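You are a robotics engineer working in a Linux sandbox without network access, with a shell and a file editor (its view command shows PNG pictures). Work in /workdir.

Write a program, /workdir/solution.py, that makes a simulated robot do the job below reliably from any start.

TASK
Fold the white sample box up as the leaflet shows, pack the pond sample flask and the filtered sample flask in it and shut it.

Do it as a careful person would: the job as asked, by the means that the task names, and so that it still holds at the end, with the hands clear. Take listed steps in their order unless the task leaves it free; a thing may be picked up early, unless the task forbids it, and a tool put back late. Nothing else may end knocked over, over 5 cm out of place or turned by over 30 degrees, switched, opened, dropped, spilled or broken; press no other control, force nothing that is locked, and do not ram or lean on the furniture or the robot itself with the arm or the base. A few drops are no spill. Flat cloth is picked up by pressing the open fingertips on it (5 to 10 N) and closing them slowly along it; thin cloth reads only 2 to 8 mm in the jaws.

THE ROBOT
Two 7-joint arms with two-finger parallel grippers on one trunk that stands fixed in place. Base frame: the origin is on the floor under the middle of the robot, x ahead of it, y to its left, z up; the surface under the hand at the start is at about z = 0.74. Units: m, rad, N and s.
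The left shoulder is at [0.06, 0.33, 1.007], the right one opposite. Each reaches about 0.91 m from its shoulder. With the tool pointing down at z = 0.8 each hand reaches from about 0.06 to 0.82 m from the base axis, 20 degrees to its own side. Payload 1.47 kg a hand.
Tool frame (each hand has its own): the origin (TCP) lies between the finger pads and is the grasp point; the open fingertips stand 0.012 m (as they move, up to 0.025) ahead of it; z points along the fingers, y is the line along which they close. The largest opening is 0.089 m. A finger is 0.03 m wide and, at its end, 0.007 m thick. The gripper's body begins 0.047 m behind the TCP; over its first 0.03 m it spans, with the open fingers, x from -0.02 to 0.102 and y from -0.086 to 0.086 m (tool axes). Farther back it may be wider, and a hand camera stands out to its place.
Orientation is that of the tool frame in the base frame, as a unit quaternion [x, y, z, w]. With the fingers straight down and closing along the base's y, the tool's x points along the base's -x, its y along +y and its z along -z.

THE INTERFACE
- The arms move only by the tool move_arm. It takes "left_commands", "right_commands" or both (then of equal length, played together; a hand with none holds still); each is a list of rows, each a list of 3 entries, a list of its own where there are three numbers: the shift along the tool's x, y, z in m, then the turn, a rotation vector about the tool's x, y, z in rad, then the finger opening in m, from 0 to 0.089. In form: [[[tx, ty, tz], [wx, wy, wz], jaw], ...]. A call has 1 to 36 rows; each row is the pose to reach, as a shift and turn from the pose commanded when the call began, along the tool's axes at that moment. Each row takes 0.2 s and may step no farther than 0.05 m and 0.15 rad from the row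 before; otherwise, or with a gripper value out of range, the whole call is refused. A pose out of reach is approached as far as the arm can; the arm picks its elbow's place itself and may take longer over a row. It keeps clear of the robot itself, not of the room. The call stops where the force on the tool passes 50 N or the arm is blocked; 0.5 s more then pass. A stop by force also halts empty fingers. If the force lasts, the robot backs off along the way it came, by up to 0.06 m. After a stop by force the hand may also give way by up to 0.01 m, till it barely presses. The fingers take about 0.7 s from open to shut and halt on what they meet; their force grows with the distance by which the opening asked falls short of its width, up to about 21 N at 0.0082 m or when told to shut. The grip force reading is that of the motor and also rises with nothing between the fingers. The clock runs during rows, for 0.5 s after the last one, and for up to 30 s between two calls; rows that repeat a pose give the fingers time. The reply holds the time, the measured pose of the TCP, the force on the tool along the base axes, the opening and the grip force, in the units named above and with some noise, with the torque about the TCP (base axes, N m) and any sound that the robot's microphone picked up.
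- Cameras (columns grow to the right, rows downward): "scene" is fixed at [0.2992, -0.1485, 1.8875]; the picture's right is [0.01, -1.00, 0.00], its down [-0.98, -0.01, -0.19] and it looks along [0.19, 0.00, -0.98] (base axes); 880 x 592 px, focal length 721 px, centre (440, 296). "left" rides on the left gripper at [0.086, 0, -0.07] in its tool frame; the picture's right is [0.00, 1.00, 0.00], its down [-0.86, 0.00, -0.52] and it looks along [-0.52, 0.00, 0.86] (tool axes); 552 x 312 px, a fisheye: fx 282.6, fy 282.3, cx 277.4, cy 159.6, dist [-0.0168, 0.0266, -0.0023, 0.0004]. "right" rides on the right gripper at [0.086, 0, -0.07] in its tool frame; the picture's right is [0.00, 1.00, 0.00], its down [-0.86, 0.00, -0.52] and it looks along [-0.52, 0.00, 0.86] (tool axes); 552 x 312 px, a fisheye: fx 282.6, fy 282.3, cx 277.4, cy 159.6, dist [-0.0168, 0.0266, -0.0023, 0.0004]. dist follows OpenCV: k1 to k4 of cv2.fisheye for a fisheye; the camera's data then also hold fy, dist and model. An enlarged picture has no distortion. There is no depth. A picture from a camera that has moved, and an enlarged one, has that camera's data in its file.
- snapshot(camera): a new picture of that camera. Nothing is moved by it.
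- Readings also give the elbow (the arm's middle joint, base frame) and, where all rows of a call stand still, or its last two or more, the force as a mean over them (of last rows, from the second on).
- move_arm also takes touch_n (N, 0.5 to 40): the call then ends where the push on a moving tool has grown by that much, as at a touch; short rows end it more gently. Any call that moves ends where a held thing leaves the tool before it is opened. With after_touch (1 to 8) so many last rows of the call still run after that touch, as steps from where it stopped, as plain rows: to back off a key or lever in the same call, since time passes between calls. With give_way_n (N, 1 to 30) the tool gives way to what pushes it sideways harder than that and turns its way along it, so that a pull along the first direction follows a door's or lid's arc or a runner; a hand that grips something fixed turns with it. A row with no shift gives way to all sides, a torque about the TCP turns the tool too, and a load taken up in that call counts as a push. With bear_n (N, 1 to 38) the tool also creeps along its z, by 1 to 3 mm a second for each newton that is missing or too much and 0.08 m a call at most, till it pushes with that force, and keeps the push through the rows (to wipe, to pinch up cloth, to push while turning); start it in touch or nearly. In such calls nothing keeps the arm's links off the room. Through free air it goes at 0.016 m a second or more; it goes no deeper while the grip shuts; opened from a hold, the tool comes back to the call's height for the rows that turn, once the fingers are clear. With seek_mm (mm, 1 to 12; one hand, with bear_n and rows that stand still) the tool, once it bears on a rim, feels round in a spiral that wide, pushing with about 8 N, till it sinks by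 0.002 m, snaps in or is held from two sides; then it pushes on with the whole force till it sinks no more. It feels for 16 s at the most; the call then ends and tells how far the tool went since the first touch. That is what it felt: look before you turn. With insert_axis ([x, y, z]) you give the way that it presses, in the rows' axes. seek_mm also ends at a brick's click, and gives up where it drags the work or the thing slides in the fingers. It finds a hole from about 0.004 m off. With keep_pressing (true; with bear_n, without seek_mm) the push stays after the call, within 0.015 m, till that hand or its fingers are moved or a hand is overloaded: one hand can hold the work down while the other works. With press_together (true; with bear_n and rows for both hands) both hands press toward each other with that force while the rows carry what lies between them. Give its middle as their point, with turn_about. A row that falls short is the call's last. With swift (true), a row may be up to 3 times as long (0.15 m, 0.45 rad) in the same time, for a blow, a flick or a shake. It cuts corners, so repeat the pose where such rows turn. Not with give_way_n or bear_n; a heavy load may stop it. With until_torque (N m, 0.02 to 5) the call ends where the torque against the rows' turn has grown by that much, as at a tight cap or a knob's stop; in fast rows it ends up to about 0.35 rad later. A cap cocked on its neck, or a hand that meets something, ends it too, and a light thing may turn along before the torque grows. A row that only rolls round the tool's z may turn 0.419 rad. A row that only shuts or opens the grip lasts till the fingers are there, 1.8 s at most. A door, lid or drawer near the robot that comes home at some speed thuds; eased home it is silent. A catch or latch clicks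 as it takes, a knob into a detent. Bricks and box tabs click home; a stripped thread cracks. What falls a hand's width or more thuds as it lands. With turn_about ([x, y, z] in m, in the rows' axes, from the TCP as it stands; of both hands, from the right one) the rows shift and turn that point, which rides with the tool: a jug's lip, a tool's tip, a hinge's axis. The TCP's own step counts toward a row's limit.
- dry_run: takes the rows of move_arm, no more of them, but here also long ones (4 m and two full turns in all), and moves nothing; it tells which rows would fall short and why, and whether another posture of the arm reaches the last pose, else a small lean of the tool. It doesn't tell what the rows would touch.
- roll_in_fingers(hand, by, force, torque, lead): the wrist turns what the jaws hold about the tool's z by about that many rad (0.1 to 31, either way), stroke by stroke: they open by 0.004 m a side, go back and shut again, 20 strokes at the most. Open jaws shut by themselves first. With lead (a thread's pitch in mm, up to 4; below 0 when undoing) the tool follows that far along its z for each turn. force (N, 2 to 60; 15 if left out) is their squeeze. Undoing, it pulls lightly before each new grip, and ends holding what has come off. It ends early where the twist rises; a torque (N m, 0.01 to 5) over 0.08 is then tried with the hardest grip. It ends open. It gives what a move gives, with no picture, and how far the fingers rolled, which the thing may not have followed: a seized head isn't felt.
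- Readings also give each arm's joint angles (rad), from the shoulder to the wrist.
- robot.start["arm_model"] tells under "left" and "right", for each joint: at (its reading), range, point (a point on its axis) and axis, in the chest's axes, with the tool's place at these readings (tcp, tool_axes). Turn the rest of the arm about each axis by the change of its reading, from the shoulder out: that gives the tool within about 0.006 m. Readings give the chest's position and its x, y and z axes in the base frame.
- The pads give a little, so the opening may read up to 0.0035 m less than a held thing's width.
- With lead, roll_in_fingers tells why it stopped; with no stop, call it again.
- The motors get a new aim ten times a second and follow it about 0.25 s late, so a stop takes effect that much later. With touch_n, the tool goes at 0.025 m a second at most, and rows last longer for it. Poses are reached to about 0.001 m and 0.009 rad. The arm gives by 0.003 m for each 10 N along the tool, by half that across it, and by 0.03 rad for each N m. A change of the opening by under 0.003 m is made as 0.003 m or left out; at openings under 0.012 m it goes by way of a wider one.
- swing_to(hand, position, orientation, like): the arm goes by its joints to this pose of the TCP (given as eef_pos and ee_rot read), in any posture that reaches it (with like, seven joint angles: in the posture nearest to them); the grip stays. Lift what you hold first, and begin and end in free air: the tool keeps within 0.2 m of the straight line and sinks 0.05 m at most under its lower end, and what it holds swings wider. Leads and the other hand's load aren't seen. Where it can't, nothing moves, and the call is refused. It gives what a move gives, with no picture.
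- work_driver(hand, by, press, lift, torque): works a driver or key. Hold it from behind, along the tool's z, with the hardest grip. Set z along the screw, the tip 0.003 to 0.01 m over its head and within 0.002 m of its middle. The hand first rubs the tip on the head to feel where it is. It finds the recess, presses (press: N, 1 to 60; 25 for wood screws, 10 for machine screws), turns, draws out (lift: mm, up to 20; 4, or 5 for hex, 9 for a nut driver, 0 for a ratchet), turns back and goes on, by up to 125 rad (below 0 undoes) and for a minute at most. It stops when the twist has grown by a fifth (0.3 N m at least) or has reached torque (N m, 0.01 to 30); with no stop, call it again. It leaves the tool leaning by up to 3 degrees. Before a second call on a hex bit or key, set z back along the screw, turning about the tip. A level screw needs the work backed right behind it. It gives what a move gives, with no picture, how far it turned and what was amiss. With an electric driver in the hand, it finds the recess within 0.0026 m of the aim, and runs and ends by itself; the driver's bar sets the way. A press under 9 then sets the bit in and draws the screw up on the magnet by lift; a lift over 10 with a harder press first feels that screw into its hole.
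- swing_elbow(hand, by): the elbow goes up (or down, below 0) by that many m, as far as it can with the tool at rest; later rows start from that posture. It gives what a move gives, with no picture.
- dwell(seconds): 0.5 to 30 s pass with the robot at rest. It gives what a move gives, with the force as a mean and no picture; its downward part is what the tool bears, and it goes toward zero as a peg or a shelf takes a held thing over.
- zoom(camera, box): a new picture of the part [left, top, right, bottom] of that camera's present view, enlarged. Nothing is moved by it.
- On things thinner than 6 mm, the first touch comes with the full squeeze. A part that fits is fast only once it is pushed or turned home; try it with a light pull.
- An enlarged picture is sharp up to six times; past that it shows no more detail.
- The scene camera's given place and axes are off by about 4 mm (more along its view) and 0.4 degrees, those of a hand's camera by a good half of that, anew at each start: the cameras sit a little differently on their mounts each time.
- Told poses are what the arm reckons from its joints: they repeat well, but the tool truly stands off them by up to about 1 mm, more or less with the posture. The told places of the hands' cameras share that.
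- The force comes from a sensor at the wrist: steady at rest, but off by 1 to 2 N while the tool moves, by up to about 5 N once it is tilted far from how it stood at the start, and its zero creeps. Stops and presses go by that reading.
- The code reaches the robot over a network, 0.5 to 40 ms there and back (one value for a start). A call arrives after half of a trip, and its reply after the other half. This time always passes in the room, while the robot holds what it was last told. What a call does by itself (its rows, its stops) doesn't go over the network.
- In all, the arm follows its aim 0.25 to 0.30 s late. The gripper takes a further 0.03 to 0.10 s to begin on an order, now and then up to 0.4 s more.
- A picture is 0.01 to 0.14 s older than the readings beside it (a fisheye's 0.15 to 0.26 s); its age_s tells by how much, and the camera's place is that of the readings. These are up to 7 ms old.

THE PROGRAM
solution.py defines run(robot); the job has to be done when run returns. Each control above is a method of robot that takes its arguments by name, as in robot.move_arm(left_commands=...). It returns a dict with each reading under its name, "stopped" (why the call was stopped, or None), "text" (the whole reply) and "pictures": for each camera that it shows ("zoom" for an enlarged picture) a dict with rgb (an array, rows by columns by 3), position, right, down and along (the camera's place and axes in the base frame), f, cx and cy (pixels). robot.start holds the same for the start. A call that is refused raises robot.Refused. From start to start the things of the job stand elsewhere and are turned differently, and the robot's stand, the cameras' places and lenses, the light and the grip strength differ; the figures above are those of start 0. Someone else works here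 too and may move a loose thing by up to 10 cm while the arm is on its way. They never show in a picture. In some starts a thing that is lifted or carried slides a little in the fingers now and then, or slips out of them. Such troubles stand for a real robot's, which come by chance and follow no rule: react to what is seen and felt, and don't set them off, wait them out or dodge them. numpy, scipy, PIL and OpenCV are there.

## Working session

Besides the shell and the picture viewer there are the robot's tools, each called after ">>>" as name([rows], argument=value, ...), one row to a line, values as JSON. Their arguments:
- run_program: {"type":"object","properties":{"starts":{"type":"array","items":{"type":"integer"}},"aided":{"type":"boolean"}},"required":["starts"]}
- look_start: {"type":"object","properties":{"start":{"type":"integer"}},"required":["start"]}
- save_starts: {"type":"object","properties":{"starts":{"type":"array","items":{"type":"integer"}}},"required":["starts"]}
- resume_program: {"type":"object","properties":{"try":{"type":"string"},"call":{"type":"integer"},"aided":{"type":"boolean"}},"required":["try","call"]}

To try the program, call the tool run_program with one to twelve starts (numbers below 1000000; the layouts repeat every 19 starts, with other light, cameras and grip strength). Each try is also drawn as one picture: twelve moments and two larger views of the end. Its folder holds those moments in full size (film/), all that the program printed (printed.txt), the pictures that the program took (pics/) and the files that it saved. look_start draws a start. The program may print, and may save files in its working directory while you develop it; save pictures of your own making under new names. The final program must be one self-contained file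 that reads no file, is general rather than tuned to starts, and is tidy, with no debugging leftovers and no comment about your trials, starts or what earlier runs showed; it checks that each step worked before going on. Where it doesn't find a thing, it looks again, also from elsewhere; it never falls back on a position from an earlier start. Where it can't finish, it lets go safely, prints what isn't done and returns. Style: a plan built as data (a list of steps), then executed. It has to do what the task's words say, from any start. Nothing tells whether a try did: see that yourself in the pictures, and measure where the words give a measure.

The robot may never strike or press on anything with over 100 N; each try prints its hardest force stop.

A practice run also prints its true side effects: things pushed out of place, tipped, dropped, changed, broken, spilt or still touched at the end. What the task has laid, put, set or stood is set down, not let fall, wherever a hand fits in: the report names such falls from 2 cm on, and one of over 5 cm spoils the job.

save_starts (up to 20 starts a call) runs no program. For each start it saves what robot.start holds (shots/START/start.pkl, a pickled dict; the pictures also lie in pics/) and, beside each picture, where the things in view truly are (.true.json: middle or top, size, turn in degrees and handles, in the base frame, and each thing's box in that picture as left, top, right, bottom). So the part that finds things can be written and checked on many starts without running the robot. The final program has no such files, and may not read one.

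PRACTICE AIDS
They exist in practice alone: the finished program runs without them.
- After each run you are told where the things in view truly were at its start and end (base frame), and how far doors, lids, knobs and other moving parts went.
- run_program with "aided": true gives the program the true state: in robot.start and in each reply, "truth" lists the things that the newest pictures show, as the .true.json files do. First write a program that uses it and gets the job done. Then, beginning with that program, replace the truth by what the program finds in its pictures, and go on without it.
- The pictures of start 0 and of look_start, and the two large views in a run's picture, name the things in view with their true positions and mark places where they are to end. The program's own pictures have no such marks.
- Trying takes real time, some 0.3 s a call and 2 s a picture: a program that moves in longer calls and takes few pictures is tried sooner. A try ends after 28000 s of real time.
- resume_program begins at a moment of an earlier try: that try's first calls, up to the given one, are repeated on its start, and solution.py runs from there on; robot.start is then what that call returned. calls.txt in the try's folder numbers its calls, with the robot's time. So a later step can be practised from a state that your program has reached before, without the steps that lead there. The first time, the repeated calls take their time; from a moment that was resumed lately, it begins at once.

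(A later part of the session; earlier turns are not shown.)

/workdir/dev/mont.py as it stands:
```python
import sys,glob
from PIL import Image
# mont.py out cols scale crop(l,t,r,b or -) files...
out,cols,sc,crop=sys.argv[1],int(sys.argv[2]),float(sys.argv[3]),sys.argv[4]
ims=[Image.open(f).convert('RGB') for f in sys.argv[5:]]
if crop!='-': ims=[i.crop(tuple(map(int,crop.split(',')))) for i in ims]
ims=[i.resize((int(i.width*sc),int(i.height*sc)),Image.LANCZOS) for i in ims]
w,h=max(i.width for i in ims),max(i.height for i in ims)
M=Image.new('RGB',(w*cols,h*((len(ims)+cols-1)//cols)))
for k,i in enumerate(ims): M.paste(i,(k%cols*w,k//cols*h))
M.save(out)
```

```bash
cd /workdir && cat dev/core.py
```

```text
import re

import numpy as np
import cv2
from scipy.spatial.transform import Rotation

HANDS = ("left", "right")
SIDE = {"left": 1, "right": -1}
UP = np.array([0.0, 0.0, 1.0])
OPEN = 0.089


class Trouble(Exception):
    """A step did not come out as it should."""


def unit(v):
    v = np.asarray(v, float)
    return v / np.linalg.norm(v)


def turn(axis, degrees):
    return Rotation.from_rotvec(unit(axis) * np.radians(degrees)).as_matrix()


def cos(degrees):
    return np.cos(np.radians(degrees))


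def sin(degrees):
    return np.sin(np.radians(degrees))


def wrap(degrees):
    return (degrees + 180.0) % 360.0 - 180.0


def span(first, last, step):
    """Evenly spaced values after `first` up to `last`, at most `step` apart."""
    count = max(1, int(np.ceil(abs(last - first) / step)))
    return np.linspace(first, last, count + 1)[1:]


def reach(jaw):
    """How far the fingertips stand ahead of the TCP at this opening."""
    return np.sqrt(0.055 ** 2 - (jaw / 2 - 0.009) ** 2) - 0.030


def attitude(heading, lean=(0.0, 0.0)):
    """Fingers down, camera side toward `heading`, wrist leaning by `lean` (base x, y; degrees)."""
    upright = turn(UP, heading) @ np.diag([1.0, -1.0, -1.0])
    return Rotation.from_rotvec(np.radians([-lean[1], lean[0], 0.0])).as_matrix() @ upright


def heading_and_lean(rot):
    """The inverse of attitude()."""
    top = -rot[:, 2]
    lean = top[:2] / max(np.hypot(*top[:2]), 1e-9) * np.degrees(np.arccos(np.clip(top[2], -1, 1)))
    side = (attitude(0.0, lean) @ np.diag([1.0, -1.0, -1.0])).T @ rot[:, 0]
    return np.degrees(np.arctan2(side[1], side[0])), lean


class Arms:
    """Moves the hands through poses (position, rotation, opening) given in the base frame."""

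    def __init__(self, robot):
        self.robot = robot
        self.reply = robot.start
        self.aim = {h: self.pose(h) for h in HANDS}
        self.shoulder = {h: np.array(robot.start["arm_model"][h]["point"][0]) for h in HANDS}
        self.heard = []
        self.carrying = False

    def pose(self, hand):
        gap = self.reply[hand + "_finger_gap"]
        return (np.array(self.reply[hand + "_eef_pos"], float),
                Rotation.from_quat(self.reply[hand + "_ee_rot"]).as_matrix(),
                float(np.clip(gap, 0, OPEN)) if gap > 0.002 else 0.0)

    def force(self, hand):
        return np.array(self.reply.get(hand + "_mean force", self.reply[hand + "_wrist_force"]), float)

    def note(self, reply):
        self.reply = reply
        self.heard += [str(v) for k, v in reply.items() if "sound" in k]
        return reply

    def anchor(self, hand):
        """Take the measured pose as the commanded one; true while the hand is free."""
        self.aim[hand] = self.pose(hand)[:2] + (self.aim[hand][2],)

    def move(self, ways, step=0.035, swivel=0.13, **options):
        """Play a list of poses for each hand; returns why the robot stopped, or None."""
        rows = {h: [] for h in ways}
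        here = {h: self.aim[h] for h in ways}
        for i in range(max(len(w) for w in ways.values())):
            goal = {h: w[min(i, len(w) - 1)] for h, w in ways.items()}
            twist = {h: Rotation.from_matrix(here[h][1].T @ goal[h][1]).as_rotvec() for h in ways}
            count = int(np.ceil(max(max(np.linalg.norm(goal[h][0] - here[h][0]) / step,
                                        np.linalg.norm(twist[h]) / swivel, 1e-6) for h in ways)))
            for h in ways:
                for t in np.arange(1, count + 1) / count:
                    rows[h].append((here[h][0] + t * (goal[h][0] - here[h][0]),
                                    here[h][1] @ Rotation.from_rotvec(t * twist[h]).as_matrix(), goal[h][2]))
            here = goal
        first = 0
        while first < max(len(r) for r in rows.values()):
            commands = {}
            for h in ways:
                origin, axes, _ = self.aim[h]
                part = rows[h][first:first + 36]
                commands[h + "_commands"] = [
                    [(axes.T @ (p - origin)).tolist(), Rotation.from_matrix(axes.T @ r).as_rotvec().tolist(), float(j)]
                    for p, r, j in part]
                self.aim[h] = part[-1]
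            reply = self.note(self.robot.move_arm(**commands, **options))
            why = reply["stopped"] or next((k for k in reply if "out of reach" in k), None)
            if why:
                for h in ways:
                    self.anchor(h)
                if self.carrying or "held thing left" not in why:
                    return why
            first += int(re.search(r"row (\d+)", why).group(1)) if why else 36
        return None

    def follow(self, ways, **options):
        why = self.move(ways, **options)
        if why:
            raise Trouble("a move was cut short (%s)" % why)

    def shifted(self, hand, by, jaw=None):
        position, rot, opening = self.aim[hand]
        return position + np.asarray(by, float), rot, opening if jaw is None else jaw

    def touch(self, hand, by, force=3.0):
        """Go straight on by at most `by`; tells whether something was met."""
        why = self.move({hand: [self.shifted(hand, by)]}, step=0.003, touch_n=force)
        if why and "as was asked" not in why:
            raise Trouble("a probing move was cut short (%s)" % why)
        return bool(why)

    def wait(self, seconds):
        self.note(self.robot.dwell(seconds=seconds))

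    def bearing(self, hand, position):
        """The direction of a place as seen from the hand's shoulder."""
        shoulder = self.shoulder[hand]
        return np.degrees(np.arctan2(position[1] - shoulder[1], position[0] - shoulder[0]))

    def straighten(self, hand, bearing, wrist):
        """Swing a free hand half a metre out from its shoulder with the elbow straight up."""
        position = [*(self.shoulder[hand][:2] + 0.5 * np.array([cos(bearing), sin(bearing)])), 1.0]
        like = [-SIDE[hand] * np.radians(bearing), 0.08, 0.0, 1.85, 0.0, 1.21, SIDE[hand] * np.radians(wrist)]
        self.note(self.robot.swing_to(hand=hand, position=np.array(position).tolist(), like=np.array(like).tolist(),
                                      orientation=Rotation.from_matrix(attitude(bearing + wrist)).as_quat().tolist()))
        self.anchor(hand)

    def way_to(self, hand, goal, height):
        """Up, across and down to `goal`, turning the wrist the way round that its stop allows."""
        position, rot, jaw = self.aim[hand]
        (h0, l0), (h1, l1) = heading_and_lean(rot), heading_and_lean(goal[1])
        wrist = np.degrees(self.reply[hand + "_joint angles"][6]) * SIDE[hand]
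        wrist -= self.bearing(hand, goal[0]) - self.bearing(hand, position)
        h1 = h0 + wrap(wrist + h1 - h0) - wrist
        start = np.r_[position[:2], max(position[2], height)]
        end = np.r_[goal[0][:2], max(goal[0][2], height)]
        count = int(np.ceil(max(np.linalg.norm(end - start) / 0.034, (abs(h1 - h0) + np.linalg.norm(l1 - l0)) / 7.0, 1)))
        way = [(start, rot, jaw)]
        for t in np.arange(1, count + 1) / count:
            way.append((start + t * (end - start), attitude(h0 + t * (h1 - h0), l0 + t * (l1 - l0)), goal[2]))
        return way

    def travel(self, goals, height):
        """Carry free hands over everything lower than `height` to their goals."""
        self.follow({h: self.way_to(h, g, height) for h, g in goals.items()})
        for h in goals:
            self.anchor(h)
        self.follow({h: [g] for h, g in goals.items()}, step=0.025)
        for h in goals:
            self.anchor(h)
```

```bash
cd /workdir && cat dev/job.py && cat dev/dbg.py && cat dev/t1.py dev/t2.py dev/t3.py && cat mk.sh && ls runs
```

```text
class Frame:
    """The box's own axes: X toward the side nearer the robot, Y toward the lid, Z up from the table."""

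    def __init__(self, centre, yaw, table):
        self.origin = np.array([centre[0], centre[1], table])
        self.yaw = yaw
        self.axes = turn(UP, yaw) @ np.diag([-1.0 if cos(yaw) > 0 else 1.0, 1.0, 1.0])

    def at(self, x, y, z):
        return self.origin + self.axes @ np.array([x, y, z], float)

    def along(self, x, y, z=0.0):
        return self.axes @ np.array([x, y, z], float)

    def local(self, point):
        return (np.asarray(point) - self.origin) @ self.axes

    def attitude(self, camera, lean=(0.0, 0.0)):
        side = self.along(*camera)
        return attitude(np.degrees(np.arctan2(side[1], side[0])), self.along(*lean)[:2])


def fingertip(point, rot, toward=None, jaw=0.0):
    """The pose that has the shut tip's lowest corner at the height of `point`, and its middle
    over that point or else its foremost corner in the direction `toward` level with it."""
    corners = np.array([[x, y, 0.0] for x in (-0.014, 0.014) for y in (-0.007 - jaw / 2, 0.007 + jaw / 2)]) @ rot.T
    position = np.asarray(point, float) - rot[:, 2] * reach(jaw) - UP * corners[:, 2].min()
    if toward is not None:
        position = position - toward * (corners @ toward).max()
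    return position, rot, jaw


class Job:
    def __init__(self, robot):
        self.robot = robot
        self.arms = Arms(robot)
        self.table = 0.74
        self.edge = None
        self.box = None
        self.front, self.back = HANDS

    def locate(self):
        true_locate(self)

    def clear(self, height=0.17):
        return self.table + height

    def rise(self, *hands, by=0.03):
        self.arms.follow({h: [self.arms.shifted(h, UP * by)] for h in hands}, step=0.015)
        for h in hands:
            self.arms.anchor(h)

    def withdraw(self):
        """Both hands up and apart, each over its own end of the box."""
        ends = {self.front: -1, self.back: 1}
        self.arms.travel({h: (self.box.at(0, 0.02 + 0.16 * s, 0.19), self.box.attitude((0, s)), 0.0) for h, s in ends.items()}, self.clear())

    def hover(self, poses, height=0.17):
        self.arms.travel({h: (p[0] + UP * 0.008,) + p[1:] for h, p in poses.items()}, self.clear(height))

    def land(self, hand):
        """Bring a hovering fingertip down; tells whether it met the card or the table."""
        if self.arms.touch(hand, -UP * 0.014):
            return True
        self.arms.follow({hand: [self.arms.shifted(hand, UP * 0.005)]})
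        return False

    def bear(self, hand, force):
        self.arms.follow({hand: [self.arms.aim[hand]] * 10}, bear_n=force, keep_pressing=True,
                         insert_axis=(self.arms.aim[hand][1].T @ -UP).tolist())

    def let_up(self, hand):
        self.arms.anchor(hand)
        self.rise(hand)

    def feel_edge(self):
        hand = "right"
        y = min(self.box.at(x, y, 0)[1] for x, y in ((.146, .128), (-.146, .128), (.146, -.128), (-.146, -.128), (.1335, .2375), (-.1335, .2375),
                                                     (.066, .315), (-.066, .315), (.085, -.198), (-.085, -.198))) - 0.05
        self.arms.travel({hand: fingertip([0.235, y, self.table + 0.015], attitude(90))}, self.clear())
        if not self.arms.touch(hand, -UP * 0.028):
            self.arms.touch(hand, [0.25, 0, 0])
        self.edge = self.arms.pose(hand)[0][0] + 0.009
        self.arms.follow({hand: [self.arms.shifted(hand, [-0.005, 0, 0.0]), self.arms.shifted(hand, [-0.005, 0, 0.05])]})

    def square_up(self, centre, yaw):
        """Clamp the flat blank between two fingertips in opposite nooks of its outline and slide it."""
        arms = self.arms
        options = [{self.front: np.array([0.0915 * s, -0.1455, 0]), self.back: np.array([-0.12 * s, 0.1433, 0])} for s in (1, -1)]
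        nooks = max(options, key=lambda o: min(self.box.at(*n)[0] for n in o.values()))
        inward = {self.front: np.array([-np.sign(nooks[self.front][0]), 1, 0]) * 0.7,
                  self.back: np.array([-np.sign(nooks[self.back][0]), -0.5, 0]) * 0.9}

        def grip(box, hand, depth):
            return fingertip(box.at(*(nooks[hand] + inward[hand] * depth)), box.attitude((0, 1 if hand == self.front else -1)))

        self.hover({h: grip(self.box, h, -0.013) for h in HANDS})
        for h in HANDS:
            self.land(h)
        sink = {h: UP * (arms.pose(h)[0] - grip(self.box, h, 0)[0])[2] - UP * 0.001 for h in HANDS}
        boxes = [Frame(self.box.origin[:2] * (1 - t) + np.array(centre) * t, self.box.yaw + t * wrap(yaw - self.box.yaw), self.table)
                 for t in span(0, 1, 0.04)]

        def slide(stages, step):
            poses = {h: [grip(box, h, depth) for box, depth in stages] for h in HANDS}
            arms.follow({h: [(p + sink[h], r, j) for p, r, j in poses[h]] for h in HANDS}, step=step)

        slide([(self.box, -0.013), (self.box, 0.003)], 0.003)
        show(self, 'clamped')
        slide([(b, 0.003) for b in boxes], 0.01)
        show(self, 'slid')
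        arms.follow({h: [(grip(boxes[-1], h, -0.005)[0] + sink[h] + UP * z,) + arms.aim[h][1:] for z in (0.001, 0.03)] for h in HANDS}, step=0.008)

    def lift_edge(self, hand, hinge, out, length, preload, degrees=55):
        """Press the fingertip against a flat panel's edge and take the edge up by friction."""
        arms, outward = self.arms, self.box.along(*out)
        idle = arms.force(hand)
        arms.follow({hand: [arms.shifted(hand, -UP * 0.001), arms.shifted(hand, -UP * 0.001 - outward * 0.006)]}, step=0.004)
        for _ in range(14):
            arms.follow({hand: [arms.shifted(hand, -outward * 0.002)] * 3})
            if arms.force(hand) @ outward > preload:
                break
        else:
            raise Trouble("the fingertip did not meet the card's edge")
        show(self, 'in')
        radius = length - 0.0035
        way = [arms.shifted(hand, radius * (outward * (cos(a) - 1) + UP * sin(a))) for a in span(0, degrees, 0.17 / length)]
        for k in range(0, len(way), STEP):
            arms.follow({hand: way[k:k + STEP]})
            show(self, 'pivot')
        arms.follow({hand: [arms.shifted(hand, outward * 0.04 + UP * 0.005)]}, step=0.01)
        arms.anchor(hand)

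    def crease(self, hand, rot, hinge, out, length, degrees, hold, start=20):
        """Push a panel that stands a little off the table over to this angle and keep it there."""
        arms = self.arms
        outward, pivot = self.box.along(*out), self.box.at(*hinge, 0.0015)

        def pushing(angle):
            if angle <= 90:
                across, high = length * cos(angle) + 0.0015 * sin(angle) + 0.005, max(0.003, length * sin(angle) - 0.015)
            else:
                across, high = (length - 0.015) * cos(angle) + 0.0015 * sin(angle), (length - 0.015) * sin(angle) - 0.0015 * cos(angle)
                across += 0.005 * max(0, (125 - angle) / 35)
            return fingertip(pivot + outward * across + UP * high, rot, -outward)

        first = pushing(start)
        arms.follow({hand: [(first[0] + outward * 0.012 + UP * 0.04, rot, 0.0), (first[0] + outward * 0.012, rot, 0.0)]}, step=0.02)
        arms.follow({hand: [pushing(a) for a in span(start - 8, degrees, 8)]}, step=0.01)
        arms.wait(hold)
        show(self, 'held')
        arms.follow({hand: [pushing(a) for a in span(degrees, 60, 8)]}, step=0.02)
        arms.anchor(hand)

    def fold_side(self, sign):
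        box, holder, hand = self.box, self.front, self.back
        out = (sign, 0)
        self.hover({holder: fingertip(box.at(-0.045 * sign, 0, 0.003), box.attitude((0, -1), (0, -22))),
                    hand: fingertip(box.at(0.153 * sign, 0, 0), box.attitude((0, 1)), box.along(-sign, 0))})
        self.land(holder)
        print('table', self.land(hand))
        self.bear(holder, 30)
        self.lift_edge(hand, (0.0865 * sign, 0), out, 0.0595, 13)
        self.locate()
        self.crease(hand, box.attitude((0, 1), (0, 15)), (0.0865 * sign, 0.028), out, 0.0595, 151, 10)
        self.let_up(holder)
        show(self, 'side')

    def fold_ears(self, end, degrees=146, slope=87):
        """Turn in both ears at one end of the box with the fingers as a fork."""
        arms, box = self.arms, self.box
        hand, holder = (self.front, self.back) if end < 0 else (self.back, self.front)
        self.hover({holder: fingertip(box.at(0, 0.19 if end < 0 else -0.17, 0.003), box.attitude((0, -end)), jaw=0.07)})
        self.land(holder)
        self.bear(holder, 20)
        for sign in (1, -1):
            axis = box.along(sign * cos(slope), 0, sin(slope))
            foot = box.at(0.0865 * sign, 0.068 * end, 0.0015)
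            upright = box.attitude((0, end * sign))
            way_round = np.sign(np.cross(box.along(0, end), box.along(-sign, 0))[2])

            def fork(angle, jaw, slack=0.0, height=0.044):
                tip = foot + axis * height + turn(axis, way_round * angle) @ box.along(0, 0.041 * end)
                return tip + UP * reach(jaw), turn(UP, way_round * (angle + slack)) @ upright, jaw

            arms.travel({hand: fork(0, 0.035, height=0.075)}, self.clear(0.12))
            arms.follow({hand: [fork(0, 0.035), fork(0, 0.02), fork(0, 0.008), fork(0, 0.008)]}, step=0.015)
            show(self, 'fork')
            arms.follow({hand: [fork(a, 0.008, 10) for a in span(0, degrees, 7)]})
            show(self, 'turned')
            arms.wait(8)
            arms.follow({hand: [fork(a, 0.008) for a in span(degrees, 88, 7)] + [fork(88, 0.03)] * 2 + [fork(88, 0.03, height=0.08)]}, step=0.015)
            arms.anchor(hand)
            show(self, 'ear')
        self.let_up(holder)

    def fold_front(self):
        """Raise the front wall, roll the inner wall over the ears and pinch it till its tabs are in."""
        arms, box, hand, holder = self.arms, self.box, self.front, self.back
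        self.hover({holder: fingertip(box.at(0, 0.045, 0.003), box.attitude((-1, 0), (0, 17))),
                    hand: fingertip(box.at(0, -0.202, 0), box.attitude((-1, 0)), box.along(0, 1))})
        self.land(holder)
        self.land(hand)
        self.bear(holder, 30)
        self.lift_edge(hand, (0, -0.133), (0, -1), 0.062, 14, 55)
        show(self, 'rest')
        if truth(peek(self.robot))['inner wall']['now']<5: return
        self.locate()
        box = self.box

        def inner_finger(y, z, jaw, lean, depth=0.0, up=0.0):
            """The pose with this point of the finger nearer the lid here: `up` from its tip, `depth` behind its pad."""
            rot = box.attitude((-1, 0), (0, -lean))
            across = rot[:, 1] * np.sign(rot[:, 1] @ box.along(0, 1))
            return box.at(0, y, z) - rot[:, 2] * (reach(jaw) - up) - across * (jaw / 2 + depth), rot, jaw

        def raising(a):
            b = np.interp(a, [0, 15], [25, 42])
            out, up = (0.0615, 0.015) if a <= 45 else (0.052, 0.01)
            return inner_finger(-0.0715 - 0.062 * cos(a) - out * cos(a + b), 0.0015 + 0.062 * sin(a) + out * sin(a + b),
                                0.0, np.interp(a, [20, 45], [35, 12]), np.interp(a, [50, 80], [0.0135, 0.007]), up)

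        def kneeing(a):
            return inner_finger(-0.0715 - 0.064 * cos(a) - 0.0015, 0.0015 + 0.064 * sin(a), 0.0, 12, 0.0135, 0.022)

        def rolling(b):
            y, z = -0.071 + 0.037 * sin(b) - 0.002 * cos(b), np.interp(b, [100, 160], [0.067, 0.063]) + 0.037 * cos(b) + 0.002 * sin(b)
            jaw = max(0.013, min(0.055, y + 0.076 + max(0, 100 - b) * 0.001))
            return inner_finger(y, z, jaw, np.interp(b, [110, 170], [10, 0]), np.interp(b, [60, 100], [0.007, 0]))

        first = raising(0)
        arms.follow({hand: [(first[0] + box.along(0, -0.02, z),) + first[1:] for z in (0.04, 0.0)]}, step=0.02)
        arms.follow({hand: [raising(a) for a in span(-4, 80, 4)]}, step=0.01)
        arms.wait(3)
        show(self, 'a80')
        first = kneeing(32)
        arms.follow({hand: [raising(a) for a in span(80, 35, 10)] + [(first[0] + box.along(0, -0.025, z),) + first[1:] for z in (0.06, 0.0)]}, step=0.02)
        show(self, 'out')
        arms.follow({hand: [kneeing(a) for a in span(30, 60, 5)]}, step=0.01)
        show(self, 'a60')
        arms.follow({hand: [kneeing(a) for a in span(60, 90, 5)]}, step=0.01)
        arms.wait(5)
        show(self, 'a90')
        arms.follow({hand: [inner_finger(-0.077, 0.06, 0, 10, 0.007), inner_finger(-0.072, 0.07, 0, 10, 0.007), rolling(55)]}, step=0.005)
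        show(self, 'b55')
        for lo, hi in ((55, 90), (90, 110), (110, 130), (130, 150), (150, 170)):
            arms.follow({hand: [rolling(b) for b in span(lo, hi, 4)]}, step=0.01)
            show(self, 'b%d' % hi)
        for _ in range(2):
            arms.follow({hand: [inner_finger(-0.068, 0.027, 0.0, 0)] * 6})
            show(self, 'pinch'); print(arms.reply[hand + '_grasp_force'])
        arms.follow({hand: [inner_finger(-0.068 + 0.015, z, 0.03, 0) for z in (0.027, 0.027, 0.027, 0.1)]}, step=0.015)
        self.let_up(holder)
        show(self, 'front')

# ---------------------------------------------------------------- development only
import pickle
from scipy.spatial import cKDTree
np.set_printoptions(precision=4,suppress=True,linewidth=200)
def truth(r): return {t['name'].replace('white sample box','box').replace('box ',''):t for t in r.get('truth',[])}
SHORT={'right side':'RS','left side':'LS','right front ear':'RFE','left front ear':'LFE','right back ear':'RBE','left back ear':'LBE','front wall':'FW','wall top':'WT','inner wall':'IW','back wall':'BW','lid':'LID','lid flap':'FL','right lid wing':'RW','left lid wing':'LW'}
def angles(r):
    t=truth(r); b=t.get('box')
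    return ' '.join(f"{v}={t[k]['now']:.0f}" for k,v in SHORT.items() if k in t and abs(t[k]['now'])>=1 and v not in HIDE)+(f" @{b['centre'][0]:.3f},{b['centre'][1]:.3f} {b['yaw']:.0f}"+(f" t{b['tilt']}" if b['tilt'] else '') if b else '')
def true_pose(r):
    t=truth(r); c=np.array(t['box']['centre'],float); num=0j
    for k,m in {'right side':.0865,'left side':-.0865,'back wall':.0715j,'front wall':-.0715j}.items():
        if k in t: num+=complex(*(np.array(t[k]['pivot'][:2])-c[:2]))*np.conj(m)
    for k,m in {'lid':.1307j,'lid flap':.2636j}.items():
        if k in t and t[k]['pivot'][2]<.744: num+=complex(*(np.array(t[k]['pivot'][:2])-c[:2]))*np.conj(m)
    y=t['box']['yaw']
    return c[:2],(y+np.clip(wrap(np.degrees(np.angle(num))-y),-.5,.5) if abs(num)>0 else y)
def _boxpts(lo,hi,d=.007):
    g=[np.linspace(a,b,max(2,int((b-a)/d)+2)) for a,b in zip(lo,hi)]
    P=np.stack(np.meshgrid(*g,indexing='ij'),-1); m=np.ones(P.shape[:3],bool); m[1:-1,1:-1,1:-1]=False
    return P[m]
def _cyl(r,z0,z1):
    a,z=np.meshgrid(np.linspace(0,6.28,36),np.arange(z0,z1,.008)); return np.c_[r*np.cos(a).ravel(),r*np.sin(a).ravel(),z.ravel()]
_BODY=np.vstack([_boxpts([-.035,-.052,-.15],[.035,.052,-.047]),_cyl(.04,-.18,-.15),_cyl(.048,-.29,-.18),_boxpts([.076,-.014,-.098],[.108,.014,-.065]),_boxpts([-.062,-.02,-.118],[-.035,.02,-.082]),np.linspace([.035,0,-.12],[.086,0,-.085],10)])
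def hand_points(pose):
    p,R,j=pose; t=reach(j); P=[_BODY]
    ky,kz=np.interp(j,[0,.04,.089],[.053,.07,.086]),np.interp(j,[0,.04,.089],[-.04,-.048,-.068])
    for s in (1,-1):
        F=[_boxpts([-.015,j/2,t-.04],[.015,j/2+.007,t]),_boxpts([-.012,j/2,t-.045],[.012,j/2+.014,t-.01])]
        F+=[np.linspace([x,j/2+.016,t-.043],[x,ky,kz+.003],10) for x in (-.012,0,.012)]+[np.linspace([x,.05,-.08],[x,ky,kz],8) for x in (-.012,0,.012)]
        P.append(np.vstack(F)*[1,s,1])
    return np.vstack(P)@R.T+p
_move=Arms.move
def _dbg_move(self,ways,**kw):
    n=max(len(w) for w in ways.values()); best=(9,0)
    for i in sorted(set(np.linspace(0,n-1,min(n,8)).astype(int))):
        ps={h:(ways[h][min(i,len(ways[h])-1)] if h in ways else self.pose(h)) for h in HANDS}
        if np.linalg.norm(ps['left'][0]-ps['right'][0])<.35:
            best=min(best,(cKDTree(hand_points(ps['left'])).query(hand_points(ps['right']),distance_upper_bound=.05)[0].min(),i))
    if best[0]<.02: print(f'   !! hands {best[0]*1000:.0f} mm apart at {best[1]}/{n}')
    why=_move(self,ways,**kw)
    for k,v in self.reply.items():
        if not (k.startswith(('left_','right_','chest','stopped in')) or 'joints allow' in k or 'stops so far' in k or k in ('stopped','text','time','truth','pictures','arm_model')): print('   note:',k,'=',str(v)[:200])
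    if why and 'as was asked' not in why: print('   stop:',why[:150],[self.reply[h+'_joint angles'] for h in ways])
    return why
Arms.move=_dbg_move
def project_(pic,P):
    d=np.asarray(P,float)-pic['position']; return np.array([pic['cx']+pic['f']*(d@pic['right'])/(d@pic['along']),pic['cy']+pic['f']*(d@pic['down'])/(d@pic['along'])])
_SC={}
def peek(robot,P=(.48,-.12,.78),half=.3):
    if 'p' not in _SC: _SC['p']=robot.start['pictures']['scene'] if 'scene' in robot.start.get('pictures',{}) else robot.snapshot(camera='scene')['pictures']['scene']
    pic=_SC['p']; u,v=project_(pic,P); w=min(439,half*pic['f']/np.linalg.norm(np.array(P)-pic['position'])); hh=w*592/880
    u=np.clip(u,w,880-w); v=np.clip(v,hh,592-hh)
    return robot.zoom(camera='scene',box=[int(u-w),int(v-hh),int(u+w),int(v+hh)])
def show(job,tag,cam=None):
    cam=cam or CAM
    r=job.robot.snapshot(camera=cam) if cam else peek(job.robot,job.box.at(0,.04,.03) if job.box else (.48,-.12,.78),.26)
    f=lambda h:(job.box.axes.T@job.arms.force(h)).round(1)
    print(f"[{job.arms.reply['time']:.0f}s]",tag,angles(r),*[x for n,h in (('F',job.front),('K',job.back)) if not TIPS or h in TIPS for x in (n,f(h))],*[f"{h[0]}tip {(job.box.local(job.arms.pose(h)[0]+job.arms.pose(h)[1][:,2]*reach(job.arms.pose(h)[2]))*1000).round().astype(int)} err {(job.box.axes.T@(job.arms.pose(h)[0]-job.arms.aim[h][0])*1000).round().astype(int)} j{job.arms.pose(h)[2]*1000:.0f}" for h in TIPS])
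    return r
def true_locate(job):
    r=peek(job.robot,half=.6)
    if 'box' not in truth(r):
        for h in HANDS:
            r=job.robot.snapshot(camera=h)
            if 'box' in truth(r): break
    c,y=true_pose(r)
    job.box=Frame(c,y,job.table)
    job.front,job.back=('left','right') if job.box.axes[1,1]<0 else ('right','left')

_travel=Arms.travel
def _dbg_travel(self,goals,height):
    _travel(self,goals,height)
    if QLOG: print('   q',[np.round(self.reply[h+'_joint angles'],1).tolist() for h in goals])
Arms.travel=_dbg_travel
QLOG=False
_init=Arms.__init__
def _dbg_init(self,robot):
    if 'arm_model' not in robot.start: robot.start['arm_model']=pickle.load(open('/workdir/shots/0/start.pkl','rb'))['arm_model']
    _init(self,robot)
Arms.__init__=_dbg_init

def resumed(robot,edge=.386):
    j=Job(robot); j.edge=edge; j.locate(); return j

HIDE=()
STEP=99
TIPS=()
CAM=None
def run(robot):
    j=Job(robot)
    j.arms.straighten('left',-10,90); j.arms.straighten('right',-5,-90); print([j.arms.reply[h+'_joint angles'] for h in HANDS])
    j.locate(); j.feel_edge(); print('edge',j.edge,robot.start and j.arms.reply['right_joint angles'])
    j.locate(); j.square_up([j.edge+.115,-.16],180); show(j,'end')
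    for f,a in ((j.fold_side,-1),(j.fold_side,1),(j.fold_ears,-1),(j.fold_ears,1)):
        j.locate(); j.withdraw(); j.locate(); f(a)
    j.withdraw(); show(j,'end')
def run(robot):
    global HIDE,TIPS,CAM
    j=resumed(robot)
    for f,a in ((j.fold_side,[-1]),(j.fold_side,[1]),(j.fold_ears,[-1]),(j.fold_ears,[1]),(j.fold_front,[])):
        j.withdraw(); j.locate()
        if not a: HIDE=('RBE','LBE','LS'); TIPS=('left',); CAM='left'
        f(*a)
    j.withdraw(); show(j,'end')
HIDE=('RBE','LBE','LS'); TIPS=('left',); CAM='left'
def run(robot):
    j=resumed(robot)
    j.fold_front()
    j.withdraw(); show(j,'end')
#!/bin/sh
cd /workdir; cat dev/core.py dev/job.py dev/dbg.py dev/$1.py > solution.py; python3 -m py_compile solution.py
002_start10
003_start17
004_start17
005_start17
006_start17
007_start17
008_start17
009_start17
010_start17
011_start17
012_start17
013_start17
014_start17
015_start15
016_start1
017_start1
018_start1
019_start1
020_start1
021_start1
022_start1
023_start1
024_start1
025_start1
026_start1
027_start1
```

```bash
cd /workdir && cat runs/027_start1/printed.txt | tail -50; awk 'NR>=135 && NR<=215' runs/027_start1/calls.txt | cut -c1-150; ls runs/027_start1/pics | tail -30
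```

```text
table True
[82s] in LS=2 @0.503,-0.163 180 F [ 7.3 -7.7 30.6] K [-13.4  -1.6   0.1]
[87s] pivot LS=56 @0.503,-0.163 180 F [ 7.  -7.4 30.1] K [-7.1  1.7  5.3]
   !! hands 14 mm apart at 17/18
[106s] held LS=141 LFE=-14 LBE=-14 @0.503,-0.164 180 F [ 6.5 -6.4 29.7] K [-5.2  0.1  6.3]
   !! hands 15 mm apart at 0/12
[110s] side LS=84 @0.502,-0.162 180 F [ 0.1 -0.1 -0.4] K [-0.1 -0.3  0. ]
table False
[136s] in LS=84 @0.511,-0.166 179 F [ 1.1 -2.8 28.8] K [13.9  0.9  5.5]
[141s] pivot RS=58 LS=84 @0.512,-0.166 180 F [-0.7 -1.4 27.9] K [11.6  5.8 12.9]
   !! hands 14 mm apart at 17/18
[159s] held RS=145 LS=84 RFE=-24 RBE=-24 @0.512,-0.166 180 F [ 0.4 -2.6 30. ] K [5.3 0.3 8.1]
   !! hands 16 mm apart at 0/12
[163s] side RS=86 LS=84 RFE=-10 RBE=-10 @0.506,-0.164 -180 F [-0.5 -0.   0. ] K [-0.3 -0.2  0.4]
[181s] fork RS=86 RFE=-2 RBE=-10 @0.506,-0.164 -180 F [ 0.2 -0.   0.3] K [ 3.8 -0.  20.6]
[187s] turned RS=87 RFE=146 RBE=-10 @0.506,-0.164 -180 F [-0.3  1.7  1. ] K [ 3.8 -0.1 20.6]
[199s] ear RS=84 RFE=86 RBE=-10 @0.506,-0.164 -180 F [-0.3  0.2 -0.2] K [ 4.   0.1 20.5]
[206s] fork LS=84 LFE=2 RBE=-10 @0.506,-0.164 -180 F [-0.3  0.3 -0.5] K [ 3.7  0.1 19.2]
[211s] turned LS=87 RFE=86 LFE=147 RBE=-10 @0.506,-0.164 -180 F [0.  0.2 0. ] K [ 3.5  0.1 19.2]
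[224s] ear LS=80 RFE=86 LFE=87 RBE=-10 @0.506,-0.164 -180 F [ 0.1 -0.2 -0.5] K [ 3.7 -0.1 18.8]
[243s] fork RS=86 LS=80 RFE=86 LFE=87 RBE=-2 @0.506,-0.164 -180 F [ 5.7 -5.7 19.8] K [ 0.6 -0.2  0.2]
[248s] turned RS=86 LS=80 RFE=86 LFE=87 RBE=146 @0.507,-0.164 -180 F [ 5.1 -4.9 19.2] K [ 0.5 -0.5 -0.3]
[261s] ear RS=83 LS=80 RFE=86 LFE=87 RBE=86 @0.507,-0.164 -180 F [ 5.1 -5.  19.5] K [ 0.2 -0.1  0. ]
[268s] fork RS=83 LS=85 RFE=86 LFE=87 RBE=86 LBE=3 @0.507,-0.164 -180 F [ 4.6 -4.7 19. ] K [-0.2  0.1  0.5]
[274s] turned RS=83 LS=87 RFE=86 LFE=87 RBE=86 LBE=145 @0.507,-0.164 180 F [ 4.4 -4.1 18.7] K [ 0.5 -1.3 -0.7]
[286s] ear RS=83 LS=81 RFE=86 LFE=87 RBE=86 LBE=86 @0.507,-0.165 180 F [ 4.2 -4.  18.7] K [0.5 0.2 0.1]
[313s] in RS=83 RFE=86 LFE=87 @0.509,-0.164 -180 F [  3.3 -15.    6.8] ltip [   0 -200    0] err [ -1 -10   1] j0
[318s] pivot RS=83 RFE=86 LFE=87 WT=10 IW=53 @0.509,-0.164 -180 F [ 2.5 -8.   9.7] ltip [   0 -168   52] err [-1 -4  5] j0
[320s] rest RS=83 RFE=86 LFE=87 IW=22 @0.509,-0.164 -180 F [ 0.2  0.  -0.2] ltip [   0 -205   53] err [0 0 0] j0
[332s] a80 RS=83 RFE=88 LFE=87 FW=78 WT=10 IW=46 @0.509,-0.164 -180 F [ 0.6 -0.9  1.9] ltip [  0 -60  95] err [ 0 -1  0] j0
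[335s] out RS=83 RFE=86 LFE=87 FW=12 WT=12 IW=56 @0.509,-0.164 -180 F [ 0.9 -3.2  3.7] ltip [  -1 -162   12] err [ 0 -2  1] j0
[337s] a60 RS=83 RFE=86 LFE=88 FW=42 WT=10 IW=107 @0.511,-0.165 179 F [  6.5 -18.6  17. ] ltip [  -3 -123   39] err [-3 -9  7] j0
[344s] a90 RS=83 RFE=90 LFE=90 FW=90 WT=2 IW=76 @0.511,-0.166 179 F [ 4.2 -2.3 23.5] ltip [ -4 -76  59] err [-3  5 18] j0
[348s] b55 RS=83 RFE=88 LFE=88 FW=84 WT=2 IW=64 @0.511,-0.165 179 F [-0.2 -0.9 -0.1] ltip [  1 -75  82] err [ 1  1 -2] j54
[350s] b90 RS=83 RFE=90 LFE=90 FW=89 WT=6 IW=86 @0.511,-0.165 179 F [ 1.  -0.6  1.2] ltip [  0 -61  63] err [ 1  1 -1] j52
[352s] b110 RS=83 RFE=91 LFE=91 FW=90 WT=8 IW=102 @0.511,-0.165 179 F [-0.3 -0.6  1.8] ltip [  0 -54  51] err [ 0  1 -1] j41
[354s] b130 RS=83 RFE=90 LFE=90 FW=90 WT=11 IW=108 @0.511,-0.165 179 F [ 1.3  1.4 10.5] ltip [  0 -54  47] err [0 4 7] j35
[356s] b150 RS=83 RFE=90 LFE=90 FW=90 WT=13 IW=114 @0.511,-0.165 179 F [ 3.1  2.  17.9] ltip [  0 -56  45] err [ 0  7 13] j32
[358s] b170 RS=84 RFE=90 LFE=90 FW=90 WT=18 IW=118 @0.511,-0.165 179 F [ 1.8  6.5 18.8] ltip [  0 -58  42] err [ 0 11 15] j28
[360s] pinch RS=85 RFE=90 LFE=90 FW=90 WT=28 IW=119 @0.511,-0.165 179 F [ 2.1  4.2 18.1] ltip [  0 -60  38] err [ 0  8 12] j24
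23.9
[362s] pinch RS=87 RFE=90 LFE=90 FW=90 WT=42 IW=125 @0.511,-0.165 179 F [ 1.1  2.8 13.1] ltip [  0 -64  32] err [0 4 6] j15
28.0
[367s] front RS=87 RFE=86 LFE=87 FW=51 WT=22 IW=72 @0.510,-0.165 179 F [-0.2 -0.2 -0.5] ltip [  0 -67  98] err [ 0  1 -2] j30
   !! hands 16 mm apart at 0/17
[373s] end RFE=86 LFE=87 FW=51 WT=22 IW=72 @0.510,-0.165 179 F [-0.5  0.  -0.7] ltip [   0 -141  165] err [0 0 0] j0
135 291.4 s move_arm
136 292.1 s move_arm
137 292.1 s zoom
138 296.3 s move_arm
139 298.8 s move_arm
140 300.3 s move_arm
141 301.7 s move_arm
142 304.3 s move_arm
143 305.4 s move_arm
144 306.6 s move_arm
145 307.7 s move_arm
146 308.9 s move_arm
147 310.0 s move_arm
148 311.1 s move_arm
149 312.3 s move_arm
150 313.4 s move_arm
151 313.4 s snapshot
152 318.1 s move_arm
153 318.2 s snapshot
154 320.5 s move_arm
155 320.5 s snapshot
156 320.5 s zoom
157 320.5 s zoom
158 322.7 s move_arm
159 328.4 s move_arm
160 331.9 s dwell
161 331.9 s snapshot
162 334.9 s move_arm
163 334.9 s snapshot
164 337.0 s move_arm
165 337.0 s snapshot
166 338.8 s move_arm
167 344.3 s dwell
168 344.3 s snapshot
169 347.6 s move_arm
170 347.6 s snapshot
171 350.5 s move_arm
172 350.5 s snapshot
173 352.1 s move_arm
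174 352.1 s snapshot
175 353.6 s move_arm
176 353.6 s snapshot
177 355.7 s move_arm
178 355.7 s snapshot
179 357.8 s move_arm
180 357.8 s snapshot
181 360.1 s move_arm
182 360.1 s snapshot
183 362.4 s move_arm
184 362.4 s snapshot
185 365.6 s move_arm
186 366.7 s move_arm
187 366.8 s snapshot
188 372.1 s move_arm
189 372.8 s move_arm
190 372.8 s snapshot
190_zoom.json
190_zoom.png
194_left.json
194_left.png
196_left.json
196_left.png
199_left.json
199_left.png
202_left.json
202_left.png
204_left.json
204_left.png
206_left.json
206_left.png
208_left.json
208_left.png
210_left.json
210_left.png
213_left.json
213_left.png
215_left.json
215_left.png
217_left.json
217_left.png
219_left.json
219_left.png
222_left.json
222_left.png
225_left.json
225_left.png
```

```bash
cd /workdir && python3 dev/mont.py /tmp/m.png 3 1.0 - runs/027_start1/pics/{213,215,217,219,222,225}_left.png && ls runs/027_start1/pics | wc -l; ls start0/pics; ls shots/1 shots/1/pics
```

```text
96
000_left.json
000_left.png
000_right.json
000_right.png
000_scene.json
000_scene.png
shots/1:
pics
start.pkl

shots/1/pics:
000_left.json
000_left.png
000_left.true.json
000_right.json
000_right.png
000_right.true.json
000_scene.json
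000_scene.png
000_scene.true.json
```

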